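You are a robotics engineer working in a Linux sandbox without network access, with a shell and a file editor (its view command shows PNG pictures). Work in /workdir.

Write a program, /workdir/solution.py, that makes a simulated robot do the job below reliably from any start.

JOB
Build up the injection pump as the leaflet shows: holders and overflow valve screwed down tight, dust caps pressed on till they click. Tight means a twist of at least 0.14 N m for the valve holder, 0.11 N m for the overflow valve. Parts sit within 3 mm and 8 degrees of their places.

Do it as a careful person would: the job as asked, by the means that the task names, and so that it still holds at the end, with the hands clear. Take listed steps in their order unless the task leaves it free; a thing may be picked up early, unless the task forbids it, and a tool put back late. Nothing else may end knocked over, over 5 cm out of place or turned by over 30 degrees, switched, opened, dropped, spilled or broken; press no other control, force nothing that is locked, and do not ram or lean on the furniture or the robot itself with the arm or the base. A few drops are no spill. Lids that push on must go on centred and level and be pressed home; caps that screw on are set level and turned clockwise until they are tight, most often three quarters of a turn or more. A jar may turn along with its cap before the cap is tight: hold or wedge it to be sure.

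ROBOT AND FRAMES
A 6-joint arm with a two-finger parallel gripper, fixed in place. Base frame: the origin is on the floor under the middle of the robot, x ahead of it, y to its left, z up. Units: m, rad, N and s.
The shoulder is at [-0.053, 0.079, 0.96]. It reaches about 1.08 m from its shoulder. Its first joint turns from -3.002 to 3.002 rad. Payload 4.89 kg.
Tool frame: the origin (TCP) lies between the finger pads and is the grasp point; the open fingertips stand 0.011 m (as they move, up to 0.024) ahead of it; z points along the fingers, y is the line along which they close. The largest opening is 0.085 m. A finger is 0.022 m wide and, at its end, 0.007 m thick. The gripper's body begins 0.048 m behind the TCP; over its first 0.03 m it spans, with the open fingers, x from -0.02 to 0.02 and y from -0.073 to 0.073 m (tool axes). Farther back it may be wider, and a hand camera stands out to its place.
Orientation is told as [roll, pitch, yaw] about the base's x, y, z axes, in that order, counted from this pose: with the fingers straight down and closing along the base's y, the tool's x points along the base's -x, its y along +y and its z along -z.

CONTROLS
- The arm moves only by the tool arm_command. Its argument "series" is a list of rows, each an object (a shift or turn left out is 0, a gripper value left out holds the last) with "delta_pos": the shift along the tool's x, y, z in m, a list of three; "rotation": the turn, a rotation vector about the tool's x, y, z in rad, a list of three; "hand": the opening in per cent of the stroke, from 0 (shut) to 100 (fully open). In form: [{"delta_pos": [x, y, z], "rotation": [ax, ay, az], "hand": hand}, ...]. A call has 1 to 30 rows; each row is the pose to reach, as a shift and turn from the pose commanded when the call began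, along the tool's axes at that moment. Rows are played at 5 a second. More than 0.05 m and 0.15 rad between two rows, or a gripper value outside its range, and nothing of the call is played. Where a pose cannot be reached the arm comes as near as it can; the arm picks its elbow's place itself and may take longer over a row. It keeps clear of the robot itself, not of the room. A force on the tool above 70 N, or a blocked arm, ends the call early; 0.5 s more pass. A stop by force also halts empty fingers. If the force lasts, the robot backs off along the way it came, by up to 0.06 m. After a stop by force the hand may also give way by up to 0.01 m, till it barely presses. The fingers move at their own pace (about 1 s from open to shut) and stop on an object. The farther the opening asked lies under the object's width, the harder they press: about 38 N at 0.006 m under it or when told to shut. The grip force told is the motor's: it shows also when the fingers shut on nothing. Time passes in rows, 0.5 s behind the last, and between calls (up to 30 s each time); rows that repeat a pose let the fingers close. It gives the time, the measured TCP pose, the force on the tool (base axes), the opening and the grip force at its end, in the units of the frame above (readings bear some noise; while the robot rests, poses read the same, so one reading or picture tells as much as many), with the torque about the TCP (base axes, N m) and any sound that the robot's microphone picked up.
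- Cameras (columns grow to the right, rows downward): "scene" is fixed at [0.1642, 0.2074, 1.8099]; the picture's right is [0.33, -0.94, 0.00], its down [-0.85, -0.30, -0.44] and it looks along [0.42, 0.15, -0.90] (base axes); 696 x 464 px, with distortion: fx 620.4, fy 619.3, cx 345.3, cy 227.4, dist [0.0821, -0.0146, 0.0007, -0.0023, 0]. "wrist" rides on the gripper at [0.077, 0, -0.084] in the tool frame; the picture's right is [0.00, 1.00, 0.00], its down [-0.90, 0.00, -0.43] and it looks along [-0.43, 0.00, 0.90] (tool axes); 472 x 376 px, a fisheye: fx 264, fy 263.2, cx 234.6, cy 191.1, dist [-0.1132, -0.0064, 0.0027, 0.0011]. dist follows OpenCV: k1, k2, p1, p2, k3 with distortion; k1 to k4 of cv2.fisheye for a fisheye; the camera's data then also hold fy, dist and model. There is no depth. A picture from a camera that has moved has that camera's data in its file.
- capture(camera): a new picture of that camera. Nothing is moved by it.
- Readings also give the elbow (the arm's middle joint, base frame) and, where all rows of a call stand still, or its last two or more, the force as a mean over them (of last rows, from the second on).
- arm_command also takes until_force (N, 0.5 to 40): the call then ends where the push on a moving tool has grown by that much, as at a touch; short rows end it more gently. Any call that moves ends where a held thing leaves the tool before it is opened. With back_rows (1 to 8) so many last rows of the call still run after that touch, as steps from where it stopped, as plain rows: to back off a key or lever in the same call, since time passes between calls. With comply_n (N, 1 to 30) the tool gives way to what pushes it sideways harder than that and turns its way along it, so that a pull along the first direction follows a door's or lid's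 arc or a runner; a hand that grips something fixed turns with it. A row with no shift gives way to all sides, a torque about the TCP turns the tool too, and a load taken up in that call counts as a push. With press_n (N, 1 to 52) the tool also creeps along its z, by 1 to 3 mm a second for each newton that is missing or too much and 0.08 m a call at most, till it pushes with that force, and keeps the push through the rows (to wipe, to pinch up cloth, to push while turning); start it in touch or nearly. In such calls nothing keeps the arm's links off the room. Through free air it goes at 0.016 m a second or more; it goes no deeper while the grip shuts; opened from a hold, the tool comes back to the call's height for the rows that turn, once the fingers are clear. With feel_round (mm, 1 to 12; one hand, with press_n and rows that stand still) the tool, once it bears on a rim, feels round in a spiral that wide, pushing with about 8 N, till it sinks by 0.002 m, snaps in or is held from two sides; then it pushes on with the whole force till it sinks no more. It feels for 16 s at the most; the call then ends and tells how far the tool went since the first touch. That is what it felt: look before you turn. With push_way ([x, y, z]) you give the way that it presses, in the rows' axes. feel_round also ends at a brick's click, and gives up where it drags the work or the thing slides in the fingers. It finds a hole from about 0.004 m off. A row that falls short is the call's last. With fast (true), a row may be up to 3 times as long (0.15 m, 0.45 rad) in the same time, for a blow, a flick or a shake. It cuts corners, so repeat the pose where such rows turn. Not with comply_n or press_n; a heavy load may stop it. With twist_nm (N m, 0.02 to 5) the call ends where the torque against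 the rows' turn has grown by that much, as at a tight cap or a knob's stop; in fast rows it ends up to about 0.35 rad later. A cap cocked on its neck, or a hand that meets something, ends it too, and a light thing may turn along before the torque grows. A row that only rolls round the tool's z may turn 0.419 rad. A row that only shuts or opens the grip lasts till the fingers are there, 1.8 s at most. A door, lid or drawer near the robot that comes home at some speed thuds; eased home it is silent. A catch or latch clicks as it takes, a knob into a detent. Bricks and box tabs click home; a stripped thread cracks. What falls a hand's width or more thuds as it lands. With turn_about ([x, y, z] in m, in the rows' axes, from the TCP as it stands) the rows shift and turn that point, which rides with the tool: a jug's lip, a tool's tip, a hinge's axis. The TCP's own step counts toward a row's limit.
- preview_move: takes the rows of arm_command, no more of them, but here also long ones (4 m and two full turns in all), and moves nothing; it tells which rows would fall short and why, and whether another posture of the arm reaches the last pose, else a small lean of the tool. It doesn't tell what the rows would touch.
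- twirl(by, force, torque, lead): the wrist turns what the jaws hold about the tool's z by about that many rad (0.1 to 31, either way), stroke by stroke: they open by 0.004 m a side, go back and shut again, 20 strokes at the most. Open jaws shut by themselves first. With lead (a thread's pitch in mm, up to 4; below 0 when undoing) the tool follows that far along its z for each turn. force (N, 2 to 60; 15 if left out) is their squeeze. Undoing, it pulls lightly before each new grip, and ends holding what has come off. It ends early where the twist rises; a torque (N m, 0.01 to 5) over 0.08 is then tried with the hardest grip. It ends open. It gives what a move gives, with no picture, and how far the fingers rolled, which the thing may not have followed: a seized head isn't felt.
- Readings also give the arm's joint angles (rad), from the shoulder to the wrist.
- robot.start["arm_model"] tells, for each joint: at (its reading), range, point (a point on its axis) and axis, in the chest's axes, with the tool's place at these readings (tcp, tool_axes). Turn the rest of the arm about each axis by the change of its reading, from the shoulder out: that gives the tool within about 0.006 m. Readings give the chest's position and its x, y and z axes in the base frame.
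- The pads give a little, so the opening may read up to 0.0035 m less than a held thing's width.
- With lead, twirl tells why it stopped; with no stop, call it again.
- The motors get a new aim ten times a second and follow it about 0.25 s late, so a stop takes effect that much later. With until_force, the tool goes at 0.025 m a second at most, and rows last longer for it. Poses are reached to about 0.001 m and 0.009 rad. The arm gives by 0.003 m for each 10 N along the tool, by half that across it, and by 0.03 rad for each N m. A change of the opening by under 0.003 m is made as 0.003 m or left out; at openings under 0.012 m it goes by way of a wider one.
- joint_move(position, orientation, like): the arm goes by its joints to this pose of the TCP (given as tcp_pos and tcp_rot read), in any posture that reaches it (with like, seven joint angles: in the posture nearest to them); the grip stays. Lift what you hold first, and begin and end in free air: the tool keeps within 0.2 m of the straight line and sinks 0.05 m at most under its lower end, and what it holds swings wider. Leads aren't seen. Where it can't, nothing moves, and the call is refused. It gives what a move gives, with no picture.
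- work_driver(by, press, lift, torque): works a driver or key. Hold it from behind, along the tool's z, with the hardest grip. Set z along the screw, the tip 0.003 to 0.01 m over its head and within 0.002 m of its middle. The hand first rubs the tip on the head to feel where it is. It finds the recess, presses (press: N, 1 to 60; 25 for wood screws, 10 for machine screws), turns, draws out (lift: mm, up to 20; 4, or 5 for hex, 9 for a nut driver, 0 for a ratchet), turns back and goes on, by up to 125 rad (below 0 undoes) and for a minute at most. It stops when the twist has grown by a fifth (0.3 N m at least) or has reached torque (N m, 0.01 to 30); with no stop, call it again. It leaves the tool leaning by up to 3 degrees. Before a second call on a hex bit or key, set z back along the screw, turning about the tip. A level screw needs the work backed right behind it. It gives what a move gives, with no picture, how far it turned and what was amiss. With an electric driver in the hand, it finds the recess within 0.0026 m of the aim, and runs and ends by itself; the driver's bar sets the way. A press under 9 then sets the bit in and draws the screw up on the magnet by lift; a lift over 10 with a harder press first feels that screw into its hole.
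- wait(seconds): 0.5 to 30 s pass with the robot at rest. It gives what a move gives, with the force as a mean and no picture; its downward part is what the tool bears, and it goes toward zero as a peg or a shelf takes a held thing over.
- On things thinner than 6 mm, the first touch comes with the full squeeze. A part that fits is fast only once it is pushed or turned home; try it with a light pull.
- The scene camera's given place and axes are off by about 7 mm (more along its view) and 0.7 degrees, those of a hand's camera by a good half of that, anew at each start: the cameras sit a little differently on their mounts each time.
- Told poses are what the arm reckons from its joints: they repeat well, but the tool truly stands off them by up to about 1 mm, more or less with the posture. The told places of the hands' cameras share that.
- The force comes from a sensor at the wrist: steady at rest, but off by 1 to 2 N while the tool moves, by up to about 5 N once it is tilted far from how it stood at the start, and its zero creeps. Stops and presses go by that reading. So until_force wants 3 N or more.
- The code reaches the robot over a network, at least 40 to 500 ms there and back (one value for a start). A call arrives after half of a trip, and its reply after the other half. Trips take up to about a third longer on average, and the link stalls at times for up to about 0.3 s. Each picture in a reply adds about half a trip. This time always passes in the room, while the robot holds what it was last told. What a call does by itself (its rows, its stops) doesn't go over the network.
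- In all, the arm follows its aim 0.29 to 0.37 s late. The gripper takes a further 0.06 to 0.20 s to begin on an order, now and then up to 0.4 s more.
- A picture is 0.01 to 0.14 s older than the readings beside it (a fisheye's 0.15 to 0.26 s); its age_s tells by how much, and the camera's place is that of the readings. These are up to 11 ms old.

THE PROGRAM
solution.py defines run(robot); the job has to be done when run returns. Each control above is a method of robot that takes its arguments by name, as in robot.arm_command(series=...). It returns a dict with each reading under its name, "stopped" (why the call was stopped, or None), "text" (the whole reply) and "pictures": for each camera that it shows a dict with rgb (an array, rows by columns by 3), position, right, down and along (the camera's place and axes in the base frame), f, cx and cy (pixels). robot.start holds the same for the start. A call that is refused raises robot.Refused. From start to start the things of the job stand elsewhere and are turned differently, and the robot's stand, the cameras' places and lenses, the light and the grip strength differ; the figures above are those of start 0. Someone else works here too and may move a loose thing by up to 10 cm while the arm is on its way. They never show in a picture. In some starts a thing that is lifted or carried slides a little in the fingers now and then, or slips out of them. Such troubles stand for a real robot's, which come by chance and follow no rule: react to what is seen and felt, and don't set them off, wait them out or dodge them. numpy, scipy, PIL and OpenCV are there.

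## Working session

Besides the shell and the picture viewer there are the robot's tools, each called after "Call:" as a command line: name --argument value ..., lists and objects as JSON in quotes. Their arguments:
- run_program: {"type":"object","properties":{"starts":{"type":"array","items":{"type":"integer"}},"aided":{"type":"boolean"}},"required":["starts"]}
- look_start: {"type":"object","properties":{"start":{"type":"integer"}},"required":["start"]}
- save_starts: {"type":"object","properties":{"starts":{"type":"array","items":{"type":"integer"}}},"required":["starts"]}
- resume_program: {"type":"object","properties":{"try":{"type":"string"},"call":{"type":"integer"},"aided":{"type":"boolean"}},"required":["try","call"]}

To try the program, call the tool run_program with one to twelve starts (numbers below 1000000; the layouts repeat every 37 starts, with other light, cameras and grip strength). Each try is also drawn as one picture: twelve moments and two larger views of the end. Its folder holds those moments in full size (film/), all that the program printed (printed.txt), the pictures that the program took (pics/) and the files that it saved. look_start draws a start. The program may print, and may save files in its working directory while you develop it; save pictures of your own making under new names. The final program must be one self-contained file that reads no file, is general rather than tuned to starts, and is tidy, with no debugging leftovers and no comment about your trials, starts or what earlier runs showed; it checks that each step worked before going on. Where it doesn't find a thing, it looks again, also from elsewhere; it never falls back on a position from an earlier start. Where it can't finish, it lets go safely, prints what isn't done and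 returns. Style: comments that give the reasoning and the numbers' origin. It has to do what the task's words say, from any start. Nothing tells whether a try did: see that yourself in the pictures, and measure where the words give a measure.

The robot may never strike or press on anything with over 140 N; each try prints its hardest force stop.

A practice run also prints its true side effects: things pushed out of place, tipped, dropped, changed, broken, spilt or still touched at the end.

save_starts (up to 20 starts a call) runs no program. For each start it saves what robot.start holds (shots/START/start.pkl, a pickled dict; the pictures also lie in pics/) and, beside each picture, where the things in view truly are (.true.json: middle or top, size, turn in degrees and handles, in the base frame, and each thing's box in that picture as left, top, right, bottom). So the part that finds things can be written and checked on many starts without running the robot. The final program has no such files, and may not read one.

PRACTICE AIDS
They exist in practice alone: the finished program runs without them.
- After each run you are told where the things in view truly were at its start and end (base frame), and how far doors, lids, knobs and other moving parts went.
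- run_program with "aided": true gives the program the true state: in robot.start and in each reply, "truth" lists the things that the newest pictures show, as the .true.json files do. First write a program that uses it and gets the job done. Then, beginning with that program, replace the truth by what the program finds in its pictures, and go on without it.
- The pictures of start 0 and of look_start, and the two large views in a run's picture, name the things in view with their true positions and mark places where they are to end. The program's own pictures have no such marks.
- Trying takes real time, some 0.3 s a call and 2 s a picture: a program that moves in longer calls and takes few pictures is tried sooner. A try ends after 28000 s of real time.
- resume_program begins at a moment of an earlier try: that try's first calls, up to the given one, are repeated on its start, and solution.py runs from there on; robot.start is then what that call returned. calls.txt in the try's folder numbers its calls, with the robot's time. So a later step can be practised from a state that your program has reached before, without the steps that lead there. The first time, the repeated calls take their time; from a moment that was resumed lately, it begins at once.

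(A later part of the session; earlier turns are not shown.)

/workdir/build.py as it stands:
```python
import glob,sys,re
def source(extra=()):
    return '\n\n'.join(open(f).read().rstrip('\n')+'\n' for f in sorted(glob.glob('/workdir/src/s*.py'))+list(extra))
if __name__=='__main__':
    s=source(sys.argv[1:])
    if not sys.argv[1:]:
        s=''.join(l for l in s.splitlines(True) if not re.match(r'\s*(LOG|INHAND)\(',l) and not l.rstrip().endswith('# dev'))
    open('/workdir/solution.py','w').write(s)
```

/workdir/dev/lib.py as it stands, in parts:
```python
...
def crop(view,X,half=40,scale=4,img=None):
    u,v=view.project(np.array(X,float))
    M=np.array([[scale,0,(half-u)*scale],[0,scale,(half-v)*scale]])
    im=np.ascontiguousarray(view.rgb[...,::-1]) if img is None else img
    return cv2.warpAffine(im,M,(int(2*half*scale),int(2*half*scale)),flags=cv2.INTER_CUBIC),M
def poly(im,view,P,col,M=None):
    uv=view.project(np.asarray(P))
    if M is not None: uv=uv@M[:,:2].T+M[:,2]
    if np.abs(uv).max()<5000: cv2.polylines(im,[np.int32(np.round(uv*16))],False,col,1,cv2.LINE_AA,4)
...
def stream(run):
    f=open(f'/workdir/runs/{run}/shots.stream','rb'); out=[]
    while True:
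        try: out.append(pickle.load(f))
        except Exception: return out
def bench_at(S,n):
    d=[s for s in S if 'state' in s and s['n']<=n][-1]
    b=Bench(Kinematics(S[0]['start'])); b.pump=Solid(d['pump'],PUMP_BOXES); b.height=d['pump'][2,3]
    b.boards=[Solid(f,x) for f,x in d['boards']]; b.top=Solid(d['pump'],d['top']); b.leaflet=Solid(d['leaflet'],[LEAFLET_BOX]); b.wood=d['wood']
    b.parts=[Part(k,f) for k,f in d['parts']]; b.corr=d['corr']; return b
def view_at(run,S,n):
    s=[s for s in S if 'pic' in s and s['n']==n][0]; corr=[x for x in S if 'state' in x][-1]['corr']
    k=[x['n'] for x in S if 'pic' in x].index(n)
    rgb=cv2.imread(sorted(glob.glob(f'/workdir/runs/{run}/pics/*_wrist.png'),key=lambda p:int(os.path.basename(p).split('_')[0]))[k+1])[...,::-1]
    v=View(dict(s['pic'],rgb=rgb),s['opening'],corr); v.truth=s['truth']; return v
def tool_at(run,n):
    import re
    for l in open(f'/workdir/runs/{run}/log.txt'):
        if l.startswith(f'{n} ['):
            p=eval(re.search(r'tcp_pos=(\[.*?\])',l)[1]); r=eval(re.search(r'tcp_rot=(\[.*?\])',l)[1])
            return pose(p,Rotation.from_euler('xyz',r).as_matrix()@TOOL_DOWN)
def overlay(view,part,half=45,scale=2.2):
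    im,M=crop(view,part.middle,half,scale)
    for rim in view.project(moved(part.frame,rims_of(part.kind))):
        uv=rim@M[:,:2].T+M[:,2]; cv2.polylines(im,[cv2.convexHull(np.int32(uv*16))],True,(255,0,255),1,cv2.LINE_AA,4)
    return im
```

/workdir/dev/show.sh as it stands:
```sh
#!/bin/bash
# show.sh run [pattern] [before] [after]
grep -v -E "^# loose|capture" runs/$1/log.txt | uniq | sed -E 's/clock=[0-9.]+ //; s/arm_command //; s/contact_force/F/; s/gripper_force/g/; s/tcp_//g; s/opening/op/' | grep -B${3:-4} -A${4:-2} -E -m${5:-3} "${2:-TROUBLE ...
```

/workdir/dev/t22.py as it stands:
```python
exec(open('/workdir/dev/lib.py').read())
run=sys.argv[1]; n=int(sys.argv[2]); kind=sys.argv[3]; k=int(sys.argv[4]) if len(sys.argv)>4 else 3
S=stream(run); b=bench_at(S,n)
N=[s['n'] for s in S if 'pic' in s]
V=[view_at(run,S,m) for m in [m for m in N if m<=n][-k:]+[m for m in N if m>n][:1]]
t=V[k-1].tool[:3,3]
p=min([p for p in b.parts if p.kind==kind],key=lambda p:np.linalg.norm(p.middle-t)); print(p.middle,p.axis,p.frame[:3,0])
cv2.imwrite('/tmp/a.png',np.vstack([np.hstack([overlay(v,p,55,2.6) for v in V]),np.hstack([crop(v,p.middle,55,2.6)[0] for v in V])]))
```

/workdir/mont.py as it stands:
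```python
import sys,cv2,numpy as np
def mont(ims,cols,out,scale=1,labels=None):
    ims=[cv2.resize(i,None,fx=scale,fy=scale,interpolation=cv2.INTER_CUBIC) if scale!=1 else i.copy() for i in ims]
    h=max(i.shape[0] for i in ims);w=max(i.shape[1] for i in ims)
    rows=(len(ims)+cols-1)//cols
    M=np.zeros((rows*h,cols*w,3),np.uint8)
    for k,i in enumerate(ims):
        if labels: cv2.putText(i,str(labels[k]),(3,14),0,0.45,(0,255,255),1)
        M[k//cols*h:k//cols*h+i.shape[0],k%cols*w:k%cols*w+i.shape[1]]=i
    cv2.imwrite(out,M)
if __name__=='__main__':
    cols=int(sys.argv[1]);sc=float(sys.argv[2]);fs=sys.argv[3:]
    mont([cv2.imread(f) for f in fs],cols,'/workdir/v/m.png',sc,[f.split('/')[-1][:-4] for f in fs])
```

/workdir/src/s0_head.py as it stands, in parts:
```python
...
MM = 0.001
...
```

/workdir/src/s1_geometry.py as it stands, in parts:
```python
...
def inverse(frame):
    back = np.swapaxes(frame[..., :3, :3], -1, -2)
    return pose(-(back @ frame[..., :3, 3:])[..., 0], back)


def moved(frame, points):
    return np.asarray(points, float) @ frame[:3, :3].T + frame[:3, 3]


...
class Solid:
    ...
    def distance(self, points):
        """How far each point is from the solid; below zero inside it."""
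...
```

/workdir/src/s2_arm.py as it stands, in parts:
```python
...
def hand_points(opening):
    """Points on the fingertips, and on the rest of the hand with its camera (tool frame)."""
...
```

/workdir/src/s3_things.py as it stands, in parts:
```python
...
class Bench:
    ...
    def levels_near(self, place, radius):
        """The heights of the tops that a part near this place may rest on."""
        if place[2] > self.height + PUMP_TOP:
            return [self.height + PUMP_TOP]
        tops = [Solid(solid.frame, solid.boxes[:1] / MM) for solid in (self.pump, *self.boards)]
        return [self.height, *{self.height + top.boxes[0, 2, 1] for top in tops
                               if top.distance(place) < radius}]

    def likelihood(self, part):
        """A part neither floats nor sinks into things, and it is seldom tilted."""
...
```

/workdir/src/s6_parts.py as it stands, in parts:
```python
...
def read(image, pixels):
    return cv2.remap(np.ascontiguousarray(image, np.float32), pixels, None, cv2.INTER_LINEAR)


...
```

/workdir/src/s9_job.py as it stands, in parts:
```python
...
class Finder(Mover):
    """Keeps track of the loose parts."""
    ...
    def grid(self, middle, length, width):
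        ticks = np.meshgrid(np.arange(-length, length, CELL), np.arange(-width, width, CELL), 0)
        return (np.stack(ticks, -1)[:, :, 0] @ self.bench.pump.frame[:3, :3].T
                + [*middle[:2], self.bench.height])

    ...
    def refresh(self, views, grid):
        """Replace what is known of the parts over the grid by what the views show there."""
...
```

```bash
cd /workdir && export OMP_NUM_THREADS=1 OPENBLAS_NUM_THREADS=1 && bash dev/show.sh 013_start62 "TROUBLE" 12 6 1; echo;  bash dev/show.sh 013_start64 "TROUBLE" 10 14 1; python3 dev/t22.py 013_start62 459 holder 2; cp /tmp/a.png /tmp/b1.png; grep -n -B1 "inspected holder \[ 0.566" runs/013_start64/log.txt | head; grep -E "capture|inspected|TROUBLE" runs/013_start63/log.txt | grep -B2 -E "inspected spring \[0.7[01]|holder \[0.5309" | cut -c1-60; grep -E "capture|inspected|TROUBLE" runs/013_start58/log.txt | grep -B2 -E "holder \[ 0.82" | cut -c1-60 | head -8;  grep -E "capture|inspected|TROUBLE" runs/013_start64/log.txt | grep -B2 -E "holder \[ 0.566" | cut -c1-60
```

```text
459 [1168] [(3, None)] -> pos=[0.585, 0.2246, 0.8157] rot=[-0.1, -0.241, 0.403] F=[-0.9, -0.8, 0.7] op=0.03 g=0.0
# inspected holder [0.574  0.2094 0.7522] tilt 90
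# grip holder 5.2 [-0.7071 -0.     -0.7071] [-0.7062  0.0353 -0.7071] 27.7 39.7 [0. 0. 1.]
461 [1174] [(12, 39.7)] -> pos=[0.5808, 0.2093, 0.8501] rot=[-0.005, 0.789, -0.054] F=[0.1, 1.0, 0.4] op=0.0401 g=0.1
462 [1175] [(3, None)] -> pos=[0.5809, 0.2088, 0.8191] rot=[0.0, 0.782, -0.049] F=[0.0, 0.7, 0.4] op=0.0401 g=0.0
# has_moved holder known 0.85 here 0.78 max 0.78 [-2.   0.5  0. ]
464 [1180] [(22, None), 5.0] -> pos=[0.5808, 0.2089, 0.769] rot=[0.0, 0.782, -0.049] F=[-0.2, 0.6, 1.0] op=0.0401 g=0.0
465 [1182] [(1, 18.0)] -> pos=[0.5808, 0.2089, 0.7692] rot=[0.0, 0.782, -0.049] F=[-0.5, 1.0, 1.6] op=0.0276 g=31.3
466 [1184] [(3, None)] -> pos=[0.5804, 0.209, 0.8044] rot=[0.005, 0.791, -0.045] F=[-0.2, 0.6, -1.0] op=0.0276 g=31.1
467 [1190] [(15, None)] -> pos=[0.6439, 0.341, 0.8139] rot=[-0.005, -0.787, 0.269] F=[-1.7, -2.1, -0.6] op=0.0276 g=30.9
468 [1195] [(25, None), 4.0] -> stopped=stopped in row 15: FORCE pos=[0.6445, 0.3409, 0.7793] rot=[-0.005, -0.789, 0.267] F=[-1.5, -1.9, 1.2] op=0.0276 g=30.8
# put down at 9.8
# TROUBLE no free way to the next pose
469 [1231] [(3, None)] -> pos=[0.6444, 0.3399, 0.829] rot=[-0.005, -0.787, 0.262] F=[-1.7, -2.2, -1.1] op=0.0276 g=31.2
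470 [1234] [(4, None)] -> pos=[0.6179, 0.3988, 0.8147] rot=[0.007, -0.784, 0.258] F=[-1.5, -2.5, -0.6] op=0.0276 g=30.9
471 [1237] [(25, None), 4.0] -> stopped=stopped in row 15: FORCE pos=[0.6184, 0.3983, 0.7792] rot=[-0.005, -0.787, 0.267] F=[-1.5, -1.9, 0.9] op=0.0276 g=30.8
# put down at 9.7
# TROUBLE no free way to the next pose
472 [1269] [(3, None)] -> pos=[0.6182, 0.3984, 0.8288] rot=[-0.005, -0.785, 0.267] F=[-1.6, -2.2, -1.2] op=0.0276 g=30.5

# grip holder 8.1 [ 0.866 -0.    -0.5  ] [-0.2086 -0.614  -0.7612] 24.0 32.0 [0. 0. 1.]
267 [721] [(22, 32.0)] -> pos=[0.5624, -0.2331, 0.8504] rot=[0.409, -0.592, -2.552] F=[0.4, -2.1, -0.7] op=0.0328 g=0.0
268 [722] [(2, None)] -> pos=[0.5623, -0.233, 0.8219] rot=[0.403, -0.593, -2.55] F=[0.4, -2.1, -0.5] op=0.0328 g=0.0
# has_moved holder known 1.00 here 0.46 max 0.46 [-1.5 -2.5  0. ]
270 [728] [(22, None), 5.0] -> pos=[0.5626, -0.2334, 0.7719] rot=[0.403, -0.593, -2.55] F=[-0.2, -2.3, -0.7] op=0.0328 g=0.1
271 [731] [(1, 18.0)] -> pos=[0.5627, -0.2334, 0.7722] rot=[0.403, -0.591, -2.559] F=[0.4, -1.9, -1.0] op=0.0241 g=22.2
272 [733] [(3, None)] -> pos=[0.5627, -0.2336, 0.8076] rot=[0.403, -0.591, -2.559] F=[0.1, -1.1, -2.6] op=0.0241 g=22.5
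273 [740] [(16, None)] -> pos=[0.6388, -0.1623, 0.8067] rot=[0.009, 1.045, -2.609] F=[-0.9, -0.5, -0.7] op=0.0241 g=21.8
274 [745] [(24, None), 4.0] -> stopped=stopped in row 14: FORCE pos=[0.639, -0.1626, 0.7734] rot=[-0.007, 1.051, -2.623] F=[-0.6, -0.6, 1.1] op=0.0241 g=22.2
# put down at 10.5
# TROUBLE no free way to the next pose
275 [780] [(3, None)] -> pos=[0.639, -0.1627, 0.8237] rot=[-0.007, 1.049, -2.623] F=[-0.5, -0.2, -1.0] op=0.0241 g=22.4
276 [784] [(5, None)] -> pos=[0.5649, -0.118, 0.8078] rot=[0.0, 1.044, -2.88] F=[-0.8, -2.1, -0.8] op=0.0241 g=22.2
277 [789] [(25, None), 4.0] -> pos=[0.565, -0.119, 0.7799] rot=[0.0, 1.044, -2.88] F=[-0.9, -2.0, -0.6] op=0.0241 g=22.3 out of reach, approached as far as the arm can=row 11 
# put down at 17.0
278 [793] [(6, None)] -> pos=[0.5111, -0.1524, 0.8074] rot=[0.005, 1.049, -2.607] F=[-0.1, -1.1, -0.8] op=0.0241 g=21.4
279 [798] [(25, None), 4.0] -> stopped=stopped in row 15: FORCE pos=[0.5116, -0.1528, 0.7734] rot=[0.004, 1.051, -2.618] F=[-1.2, -0.5, 1.0] op=0.0241 g=22.1
# put down at 10.5
280 [800] [(1, 34.1)] -> pos=[0.5116, -0.1528, 0.7734] rot=[0.004, 1.051, -2.618] F=[-1.2, -0.9, 0.6] op=0.0345 g=0.1
281 [801] [(3, None)] -> pos=[0.5115, -0.1526, 0.8236] rot=[0.004, 1.051, -2.62] F=[-1.2, -1.2, -0.4] op=0.0345 g=0.1
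282 [804] [(12, 30.0)] -> pos=[0.5033, -0.207, 0.8498] rot=[0.0, 0.0, -1.96] F=[0.0, -0.5, -1.1] op=0.0304 g=0.1
283 [805] [(2, None)] -> pos=[0.5032, -0.2068, 0.8334] rot=[0.0, 0.002, -1.962] F=[-0.6, -0.3, -0.3] op=0.0304 g=0.0
285 [809] [(7, 30.0)] -> pos=[0.5298, -0.1666, 0.8495] rot=[-0.005, -0.266, -1.571] F=[-0.3, -1.8, -0.9] op=0.0304 g=0.0
286 [810] [(2, None)] -> pos=[0.5293, -0.1662, 0.8361] rot=[0.0, -0.258, -1.574] F=[-0.1, -1.2, -0.6] op=0.0304 g=0.2
# inspected holder [ 0.528  -0.1439  0.763 ] tilt 180
[0.5639 0.2092 0.7535] [-0.9633  0.1042 -0.2472] [ 0.234  -0.1246 -0.9642]
334-# loose cccchhhho
335:# inspected holder [ 0.566  -0.2394  0.753 ] tilt 96
196 [523] capture ['wrist'] -> 
199 [528] capture ['wrist'] -> 
# inspected spring [0.7155 0.1721 0.7454] tilt 90
--
283 [749] capture ['wrist'] -> 
286 [755] capture ['wrist'] -> 
# inspected spring [0.7155 0.1721 0.7454] tilt 90
289 [763] capture ['wrist'] -> 
292 [768] capture ['wrist'] -> 
# inspected spring [0.7158 0.1725 0.7454] tilt 90
--
296 [778] capture ['wrist'] -> 
299 [783] capture ['wrist'] -> 
# inspected spring [0.7136 0.1685 0.7486] tilt 74
--
303 [795] capture ['wrist'] -> 
306 [800] capture ['wrist'] -> 
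# inspected spring [0.7072 0.1662 0.7589] tilt 4
--
310 [878] capture ['wrist'] -> 
313 [882] capture ['wrist'] -> 
# inspected spring [0.7069 0.1664 0.7594] tilt 0
--
349 [1040] capture ['wrist'] -> 
352 [1044] capture ['wrist'] -> 
# inspected holder [0.5309 0.0866 0.7517] tilt 90
230 [562] capture ['wrist'] -> 
233 [565] capture ['wrist'] -> 
# inspected holder [ 0.8266 -0.0768  0.7511] tilt 90
--
365 [1168] capture ['wrist'] -> 
368 [1171] capture ['wrist'] -> 
# inspected holder [ 0.8265 -0.0766  0.751 ] tilt 90
--
263 [709] capture ['wrist'] -> 
266 [713] capture ['wrist'] -> 
# inspected holder [ 0.566  -0.2394  0.753 ] tilt 96
```

```bash
cd /workdir && export OMP_NUM_THREADS=1 OPENBLAS_NUM_THREADS=1 && cat > dev/t35.py <<'E'
exec(open('/workdir/dev/lib.py').read())
cases=[('013_start62',460,'holder',[0.565,0.21]),('013_start64',266,'holder',[0.56,-0.248]),('013_start63',352,'holder',[0.531,0.087]),('013_start58',233,'holder',[0.827,-0.077]),('013_start63',199,'spring',[0.707,0.167]),('013_start63',306,'spring',[0.707,0.167])]
cols=[]
for run,n,kind,xy in cases:
    S=stream(run); b=bench_at(S,n); N=[s['n'] for s in S if 'pic' in s and s['n']<=n][-2:]
    V=[view_at(run,S,m) for m in N]
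    p=min([p for p in b.parts if p.kind==kind],key=lambda p:np.linalg.norm(p.middle[:2]-xy)); print(run,p.middle,p.axis,moved(inverse(b.pump.frame),p.middle))
    cols.append(np.vstack([x for v in V for x in (overlay(v,p,55,2.2),crop(v,p.middle,55,2.2)[0])]))
cv2.imwrite('/tmp/a.png',np.hstack(cols))
E
python3 dev/t35.py
```

```text
013_start62 [0.574  0.2094 0.7522] [ 0.9988 -0.05    0.    ] [ 0.1611 -0.2493  0.0125]
013_start64 [ 0.566  -0.2394  0.753 ] [ 0.7013  0.7052 -0.1042] [ 0.1139 -0.117   0.013 ]
013_start63 [0.5309 0.0866 0.7517] [-0.6372  0.7707  0.    ] [ 0.0262 -0.2023  0.0116]
013_start58 [ 0.8266 -0.0768  0.7511] [-0.5878  0.809   0.    ] [ 0.1887 -0.0255  0.0118]
013_start63 [0.7155 0.1721 0.7454] [0.8573 0.5148 0.    ] [-0.0951 -0.039   0.0052]
013_start63 [0.7072 0.1662 0.7589] [ 0.06   -0.03    0.9978] [-0.0877 -0.0459  0.0188]
```

View /tmp/a.png

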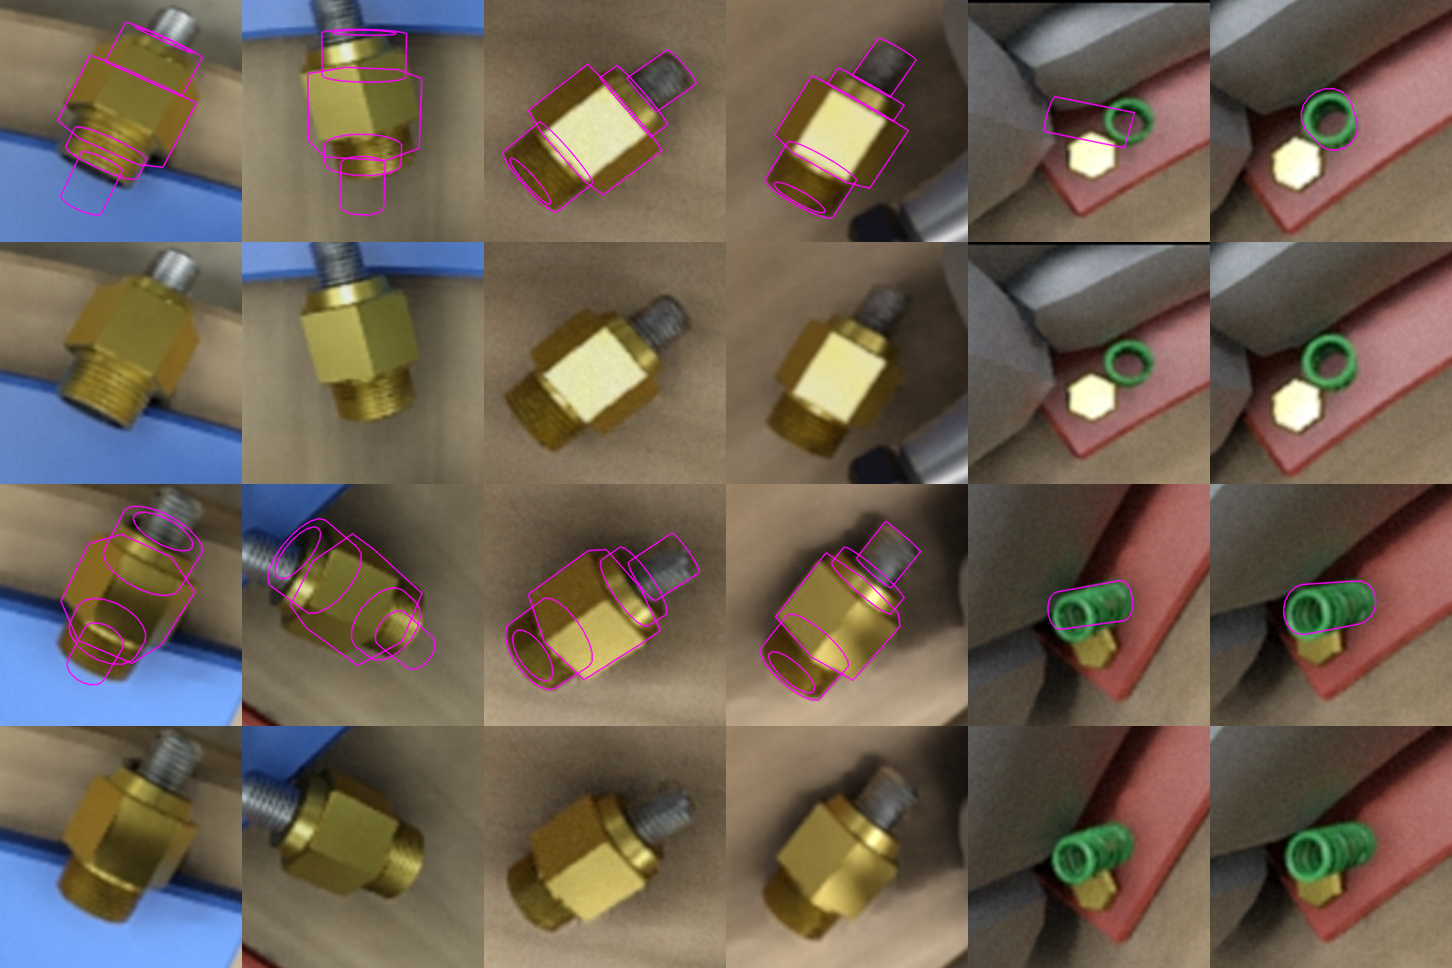

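```bash
cd /workdir && export OMP_NUM_THREADS=1 OPENBLAS_NUM_THREADS=1 && cat > dev/t36.py <<'E'
exec(open('/workdir/dev/lib.py').read())
cases=[('013_start62',460,'holder',[0.565,0.21]),('013_start64',266,'holder',[0.56,-0.248]),('013_start63',199,'spring',[0.707,0.167]),('013_start63',299,'spring',[0.707,0.167])]
_fit=fit_part; _pol=polish
def fit_part(kind,ev,seed,b):
    if kind==K: print('  seed',((seed[:2]-XY)*1000).round(),len(ev),np.array(b.levels_near(seed,0.03))-b.height)
    return _fit(kind,ev,seed,b)
def polish(kind,*a):
    F=_pol(kind,*a)
    if kind==K:
        for f in F: print('     ',((f.middle-[*XY,B.height])*1000).round(1),f.axis.round(2),'score %.0f like %.2f lh %.2f'%(f.score*1e6,f.likeness,B.likelihood(f)))
    return F
for run,n,K,XY in cases:
    S=stream(run); B=b=bench_at(S,n-1); N=[s['n'] for s in S if 'pic' in s and s['n']<=n][-2:]
    V=[view_at(run,S,m) for m in N]
    p=min([p for p in b.parts if p.kind==K],key=lambda p:np.linalg.norm(p.middle[:2]-XY)); print(run,p.middle,p.axis)
    f=Finder.__new__(Finder); f.bench=b; f.mounted={}
    f.refresh(V,f.grid(p.middle,0.05,0.05))
E
python3 dev/t36.py
```

```text
013_start62 [0.5639 0.2092 0.7535] [-0.9633  0.1042 -0.2472]
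  seed [ 0. -2.] 2 [0.   0.01]
      [-5.2 -0.6 21.4] [-1.    0.07  0.  ] score 1202 like 0.80 lh 1.00
      [-5.2 -0.6 21.4] [-1.    0.07  0.  ] score 1202 like 0.80 lh 1.00
      [ 9.  -0.6 12.5] [ 1.   -0.05  0.  ] score 1345 like 0.74 lh 0.98
      [ 8.6 -0.7 12.9] [ 1.   -0.05 -0.04] score 1363 like 0.75 lh 0.91
013_start64 [ 0.5597 -0.2495  0.7533] [-0.4999 -0.8614  0.0898]
  seed [ 8. 10.] 2 [0.   0.01]
      [-2.8 -0.2 20.5] [-0.5  -0.86  0.  ] score 1087 like 0.59 lh 1.00
      [-2.8 -0.2 20.5] [-0.5  -0.86  0.  ] score 1087 like 0.59 lh 1.00
      [ 6.7  8.6 12.1] [0.71 0.7  0.  ] score 1085 like 0.57 lh 1.00
      [ 6.   8.6 13. ] [ 0.7   0.71 -0.1 ] score 1140 like 0.59 lh 0.96
013_start63 [0.7076 0.1659 0.7596] [0. 0. 1.]
  seed [12.  5.] 1 [0.    0.008]
      [8.5 5.1 5.2] [0.86 0.51 0.  ] score 191 like 1.38 lh 0.94
      [8.5 5.1 5.2] [0.86 0.51 0.  ] score 191 like 1.38 lh 0.94
      [ 0.5 -0.3 18.6] [0. 0. 1.] score 149 like 1.28 lh 1.00
      [ 0.6 -0.9 19.7] [ 0.13 -0.01  0.99] score 160 like 1.28 lh 0.96
013_start63 [0.7158 0.1725 0.7454] [0.8374 0.5466 0.    ]
  seed [-1. -3.] 2 [0.    0.008]
      [ 0.1 -0.5 18.7] [0. 0. 1.] score 222 like 1.10 lh 1.00
      [ 0.7 -0.5 18.6] [0.12 0.   0.99] score 233 like 1.07 lh 0.96
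      [ 5.4  2.6 12.6] [0.82 0.58 0.  ] score 233 like 0.88 lh 0.92
      [ 5.4  2.6 12.6] [0.82 0.58 0.  ] score 233 like 0.88 lh 0.92
      [7.1 1.5 6.5] [-0.98 -0.18  0.  ] score 235 like 0.85 lh 0.93
      [6.6 1.5 8.5] [-0.91 -0.29  0.28] score 259 like 0.95 lh 0.90
```

```bash
cd /workdir && export OMP_NUM_THREADS=1 OPENBLAS_NUM_THREADS=1 && bash dev/show.sh 013_start58 "TROUBLE" 6 0 5 | grep -v "^--" | cut -c1-160; grep -A8 "inspected holder \[ 0.8262" runs/013_start58/log.txt | cut -c1-170; cat dev/t24.py
```

```text
# grip holder 13.8 [-0. -0. -1.] [ 0.6197  0.4503 -0.6428] 46.0 58.0 [0. 0. 1.]
234 [572] [(21, 58.0)] -> pos=[0.8131, -0.0872, 0.8498] rot=[-0.01, 0.874, -2.515] F=[-0.9, -1.1, 0.9] op=0.058 g=0.0
235 [574] [(3, None)] -> pos=[0.8127, -0.0878, 0.8127] rot=[0.002, 0.869, -2.512] F=[-2.9, -3.2, 3.8] op=0.058 g=0.6
# has_moved holder known 1.00 here 0.67 max 0.67 [0. 0. 0.]
237 [576] [(23, None), 5.0] -> stopped=stopped in row 3: FORCE pos=[0.8119, -0.0879, 0.8088] rot=[0.0, 0.867, -2.51] F=[-3.3, -3.5, -1.4] op=0.058 g=0.1
238 [577] [(2, None)] -> pos=[0.8128, -0.0871, 0.85] rot=[0.0, 0.869, -2.512] F=[-1.8, -0.7, 0.8] op=0.058 g=0.0
# TROUBLE the fingers did not get down to the valve holder
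# grip holder 14.2 [-0. -0. -1.] [ 0.4045  0.2939 -0.866 ] 46.0 58.0 [0. 0. 1.]
369 [1180] [(20, 58.0)] -> pos=[0.8127, -0.0865, 0.8494] rot=[-0.002, 0.523, -2.513] F=[-1.8, -0.4, -0.4] op=0.058 g=0.0
370 [1181] [(3, None)] -> pos=[0.8132, -0.086, 0.8152] rot=[-0.002, 0.525, -2.513] F=[-1.9, -1.4, 1.6] op=0.058 g=0.3
# has_moved holder known 0.95 here 0.77 max 0.77 [ 0.  -0.5  0. ]
372 [1184] [(23, None), 5.0] -> stopped=stopped in row 3: FORCE pos=[0.8125, -0.0866, 0.813] rot=[-0.002, 0.523, -2.513] F=[-1.8, -0.3, -0.5] op=0.058 g=0.1
373 [1184] [(2, None)] -> pos=[0.8127, -0.0865, 0.8531] rot=[0.0, 0.523, -2.513] F=[-1.3, -0.3, -1.0] op=0.058 g=0.0
# TROUBLE the fingers did not get down to the valve holder
# grip holder 14.7 [-0. -0. -1.] [ 0.52    0.3778 -0.766 ] 46.0 58.0 [0. 0. 1.]
381 [1205] [(16, 58.0)] -> pos=[0.8152, -0.0867, 0.8499] rot=[-0.009, -0.702, 0.628] F=[-1.7, -0.6, -0.1] op=0.058 g=0.1
382 [1206] [(3, None)] -> pos=[0.8147, -0.0857, 0.8185] rot=[0.011, -0.705, 0.627] F=[-3.1, 0.2, 11.3] op=0.0589 g=2.6
# has_moved holder known 1.00 here 0.80 max 0.81 [1. 2. 0.]
384 [1208] [(24, None), 5.0] -> stopped=stopped in row 3: FORCE pos=[0.8145, -0.0859, 0.8184] rot=[0.017, -0.705, 0.625] F=[-2.7, -1.8, 1.7] op=0.058 g=0.3
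385 [1209] [(2, None)] -> pos=[0.815, -0.0847, 0.8579] rot=[0.002, -0.695, 0.627] F=[-1.3, -0.4, -0.6] op=0.058 g=0.0
# TROUBLE the fingers did not get down to the valve holder
# grip holder 15.8 [-0. -0. -1.] [ 0.2767  0.201  -0.9397] 46.0 58.0 [0. 0. 1.]
393 [1223] [(12, 58.0)] -> pos=[0.8163, -0.0853, 0.8491] rot=[0.0, -0.347, 0.634] F=[-0.9, -0.2, -0.1] op=0.058 g=0.0
394 [1224] [(3, None)] -> pos=[0.8154, -0.0853, 0.8173] rot=[0.004, -0.349, 0.627] F=[-5.1, -2.8, 4.2] op=0.0583 g=1.9
# has_moved holder known 1.00 here 0.84 max 0.84 [0. 0. 0.]
396 [1226] [(23, None), 5.0] -> stopped=stopped in row 3: FORCE pos=[0.816, -0.0856, 0.8147] rot=[0.0, -0.347, 0.625] F=[-0.5, -2.8, -1.9] op=0.058 g=0.0
397 [1227] [(2, None)] -> pos=[0.8159, -0.0833, 0.8552] rot=[0.0, -0.347, 0.625] F=[-1.0, -0.4, -1.0] op=0.058 g=0.1
# TROUBLE the fingers did not get down to the valve holder
# grip holder 15.9 [-0. -0. -1.] [ 0.6197  0.4503 -0.6428] 46.0 58.0 [0. 0. 1.]
405 [1242] [(21, 58.0)] -> pos=[0.8133, -0.0867, 0.8494] rot=[-0.002, 0.873, -2.517] F=[-1.4, -0.9, 0.5] op=0.058 g=0.1
406 [1244] [(3, None)] -> pos=[0.8125, -0.0862, 0.8144] rot=[-0.003, 0.878, -2.517] F=[-2.3, -0.9, 5.9] op=0.0583 g=1.2
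# has_moved holder known 1.00 here 0.69 max 0.69 [0. 0. 0.]
408 [1245] [(23, None), 5.0] -> stopped=stopped in row 3: FORCE pos=[0.8119, -0.0867, 0.8124] rot=[-0.001, 0.871, -2.513] F=[-3.7, -2.2, -1.1] op=0.058 g=0.3
409 [1246] [(2, None)] -> pos=[0.8129, -0.086, 0.8539] rot=[0.0, 0.869, -2.513] F=[-1.7, -0.5, -0.1] op=0.058 g=0.1
# TROUBLE the fingers did not get down to the valve holder
# inspected holder [ 0.8262 -0.0769  0.7509] tilt 90
# grip holder 15.9 [-0. -0. -1.] [ 0.52    0.3778 -0.766 ] 46.0 58.0 [-0.2767 -0.201   0.9397]
449 [1330] arm_command [(24, 58.0)] -> clock=1127.4 tcp_pos=[0.8114, -0.1134, 0.849] tcp_rot=[0.428, -0.337, -0.218] contact_force=[-1.8, 0.0, 0.4] opening=0.058 gripper_
450 [1331] arm_command [(7, 58.0)] -> clock=1129.5 tcp_pos=[0.8006, -0.0947, 0.8496] tcp_rot=[0.0, -0.702, 0.627] contact_force=[-1.9, -0.9, -0.4] opening=0.058 gripper_f
451 [1332] arm_command [(3, None)] -> clock=1130.8 tcp_pos=[0.8003, -0.096, 0.8109] tcp_rot=[0.001, -0.702, 0.625] contact_force=[-2.0, -0.6, 0.4] opening=0.058 gripper_f
452 [1332] capture ['wrist'] -> 
# has_moved holder known 1.00 here 0.80 max 0.80 [1.  0.5 0. ]
453 [1336] arm_command [(22, None), 5.0] -> clock=1136.1 tcp_pos=[0.8139, -0.0857, 0.7651] tcp_rot=[0.0, -0.693, 0.627] contact_force=[-2.2, -0.5, 0.3] opening=0.058 grip
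454 [1337] arm_command [(1, 40.0)] -> clock=1138.1 tcp_pos=[0.8139, -0.0858, 0.7651] tcp_rot=[0.0, -0.693, 0.627] contact_force=[-2.1, -0.2, 0.1] opening=0.0459 gripper_f
import sys
exec(open('/workdir/dev/t15.py').read().split("if __name__")[0])
class FA: pass
def why(m,goal,opening=None):
    b=m.bench; K=m.kinematics; start=m.arm.tool; op=opening or m.arm.opening
    print(' ends',K.joints(start).round(2),K.joints(goal).round(2),'%.0f %.0f'%(m.room_at(start,op)*1000,m.room_at(goal,op)*1000), start[:3,3],goal[:3,3])
    for h in (0.11,0.18,0.27):
        c=[m.raised(t,b.height+h) for t in (start,goal)]
        path=[*line(start,c[0],0.015),*m.swing(c,0.02,0.1),*line(c[-1],goal,0.015)]
        R=[m.room_at(t,op,forearm=0.04) for t in path]; i=int(np.argmin(R)); t=path[i]
        tips,body=hand_points(round(op,3)); j=K.joints(t)
        print('  ',h,i,len(path),'%.0f'%(R[i]*1000),t[:3,3],j.round(2),[('%.0f'%(1000*s.distance(moved(t,np.vstack([tips,body]))).min()),'%.0f'%(1000*s.distance(K.balls(j)).min()-60)) for s in (b.pump,b.leaflet)])
def mk(r):
    b=bench_of(D[[k for k in D if k.endswith(r)][0]]); m=Fitter.__new__(Fitter); m.kinematics=b.kinematics; m.bench=b; m.arm=FA(); m.failures=[]; return m,b

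m,b=mk('start2'); b.parts=[p for p in b.parts if p.kind!='valve']
for p in [p for p in b.parts if p.kind=='spring']:
    g=choose_grip(b,p,[],0); m.load=None; m.arm.opening=0.03
    m.arm.tool=m.raised(pose(p.middle,turn(np.arctan2(*(p.middle-b.kinematics.base)[1::-1])*UP)@TOOL_DOWN),b.height+0.16)
    print(moved(inverse(b.pump.frame),p.middle),g.cost,g.way_out,g.tool[:3,2],g.opening)
    if m.route(shifted(g.tool,0.05*g.way_out),g.opening) is None:
        why(m,shifted(g.tool,0.05*g.way_out),g.opening)
        print([round(1000*m.room_at(shifted(g.tool,0.05*g.way_out+z*UP),g.opening)) for z in np.arange(0,0.1,0.01)])
    b.parts.remove(p)
```

```bash
cd /workdir && export OMP_NUM_THREADS=1 OPENBLAS_NUM_THREADS=1 && cat > dev/t37.py <<'E'
exec(open('/workdir/dev/lib.py').read())
run='013_start58'; S=stream(run); b=bench_at(S,233)
N=[230,233,236,371,383,395,452]
ims=[]
def box(im,v,M,B,col):
    x0,x1,y0,y1,z0,z1=B
    for z in (z0,z1): poly(im,v,moved(b.pump.frame,np.array([[x0,y0,z],[x1,y0,z],[x1,y1,z],[x0,y1,z],[x0,y0,z]])*MM),col,M)
for n in N[:2]+N[3:]:
    v=view_at(run,S,n); im,M=crop(v,moved(b.pump.frame,[0.19,0,0.045]),75,3)
    for x in (197,205,213):
        poly(im,v,moved(b.pump.frame,np.array([[x,9*np.cos(a),48+9*np.sin(a)] for a in np.linspace(0,6.29,25)])*MM),(255,0,255),M)
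    ims.append(im)
cv2.imwrite('/tmp/a.png',np.vstack([np.hstack(ims[:3]),np.hstack(ims[3:6])]))
for n in (235,370,382,394,406):
    T=tool_at(run,n); P=moved(inverse(b.pump.frame)@T,hand_points(0.058)[0])*1000
    near=P[(abs(P[:,1])<12)]; print(n,near[near[:,2]<62].min(0) if (near[:,2]<62).any() else None, near[near[:,2].argmin()])
E
python3 dev/t37.py
```

```text
235 [222.953  -11.7865  60.6884] [222.953  -11.7865  60.6884]
370 [221.3604 -11.3207  61.5178] [221.3604 -11.3207  61.5178]
382 None [221.9337 -11.3977  63.861 ]
394 [222.2476 -11.5252  61.2069] [222.2476 -11.5252  61.2069]
406 None [221.2905 -11.6533  62.4086]
```

View /tmp/a.png

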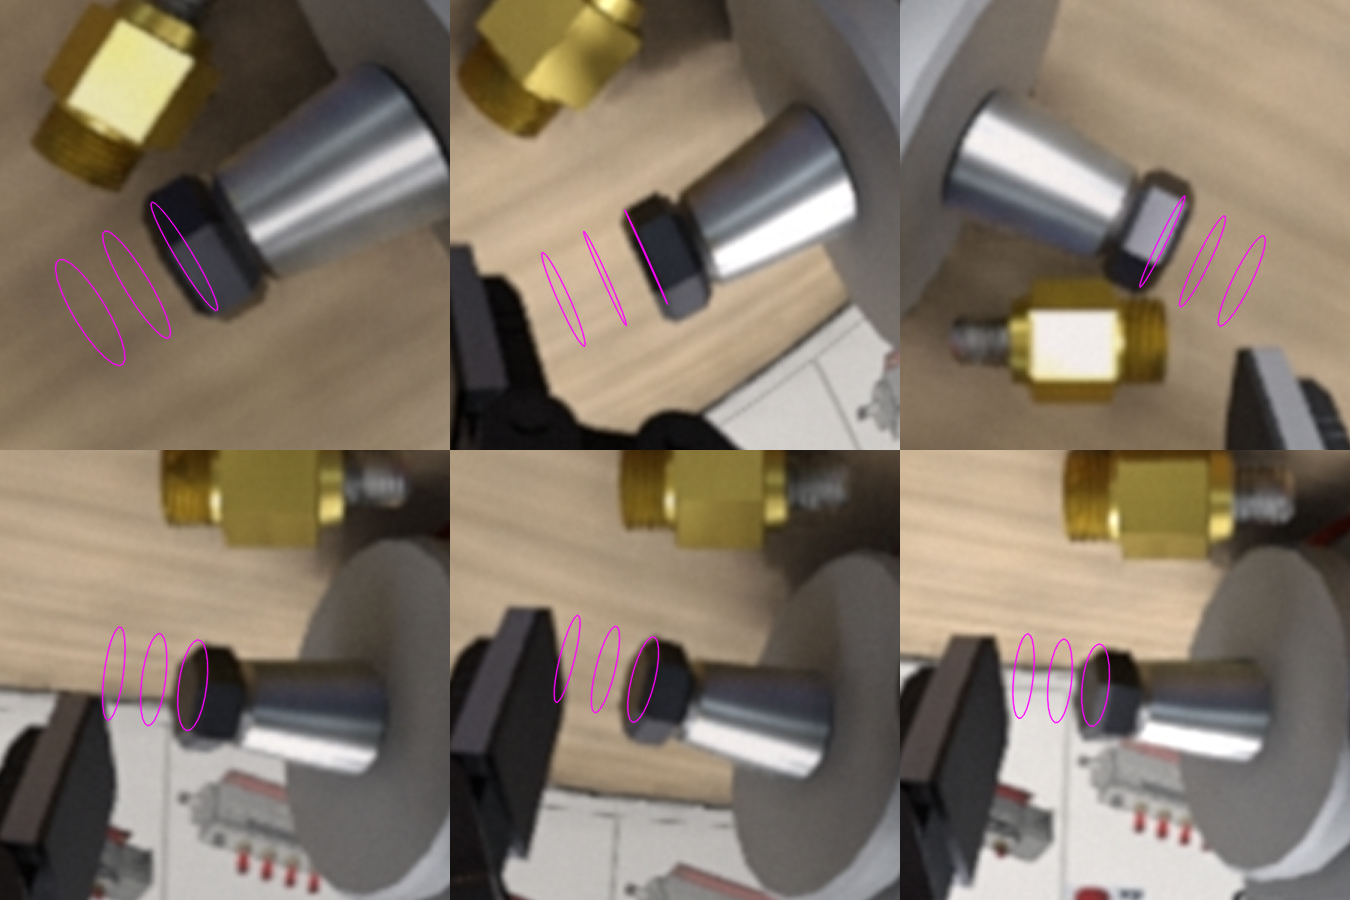

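```bash
cd /workdir && export OMP_NUM_THREADS=1 OPENBLAS_NUM_THREADS=1 && cat > dev/t37.py <<'E'
exec(open('/workdir/dev/lib.py').read())
run='013_start58'; S=stream(run); b=bench_at(S,233)
N=[230,233,236,371,383,395,452]
ims=[]
for n in N[:2]+N[3:]:
    v=view_at(run,S,n); im,M=crop(v,moved(b.pump.frame,[0.16,0,0.045]),110,2)
    for x,r,c in ((153,14,(255,0,255)),(153,42,(255,0,255)),(157,14,(0,255,255)),(157,42,(0,255,255))):
        poly(im,v,moved(b.pump.frame,np.array([[x,r*np.cos(a),48+r*np.sin(a)] for a in np.linspace(0,6.29,45)])*MM),c,M)
    ims.append(im)
cv2.imwrite('/tmp/a.png',np.vstack([np.hstack(ims[:3]),np.hstack(ims[3:6])]))
for n in (235,370,382,394,406):
    T=tool_at(run,n)
    for H in hand_points(0.058):
        d=b.pump.distance(moved(T,H)); i=d.argmin(); print(n,round(d[i]*1000,1),(H[i]*1000).round(),(moved(inverse(b.pump.frame)@T,H[i])*1000).round(),end=' | ')
    print()
E
python3 dev/t37.py
```

```text
235 2.1 [ 11. -36.  20.] [155. -37.  69.] | 235 36.2 [ 20. -37. -22.] [166. -61. 103.] | 
370 1.6 [ 11. -36.  20.] [155. -39.  64.] | 370 27.1 [ 20. -37. -22.] [160. -51. 105.] | 
382 0.8 [-11.  36.  20.] [154. -36.  72.] | 382 32.7 [-20.  37. -22.] [162. -55. 109.] | 
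394 2.1 [-11.  42.  10.] [152. -44.  73.] | 394 21.9 [-20.  37. -22.] [157. -45. 106.] | 
406 0.5 [ 11. -36.  20.] [154. -37.  71.] | 406 36.4 [ 20. -37. -22.] [164. -61. 104.] | 
```

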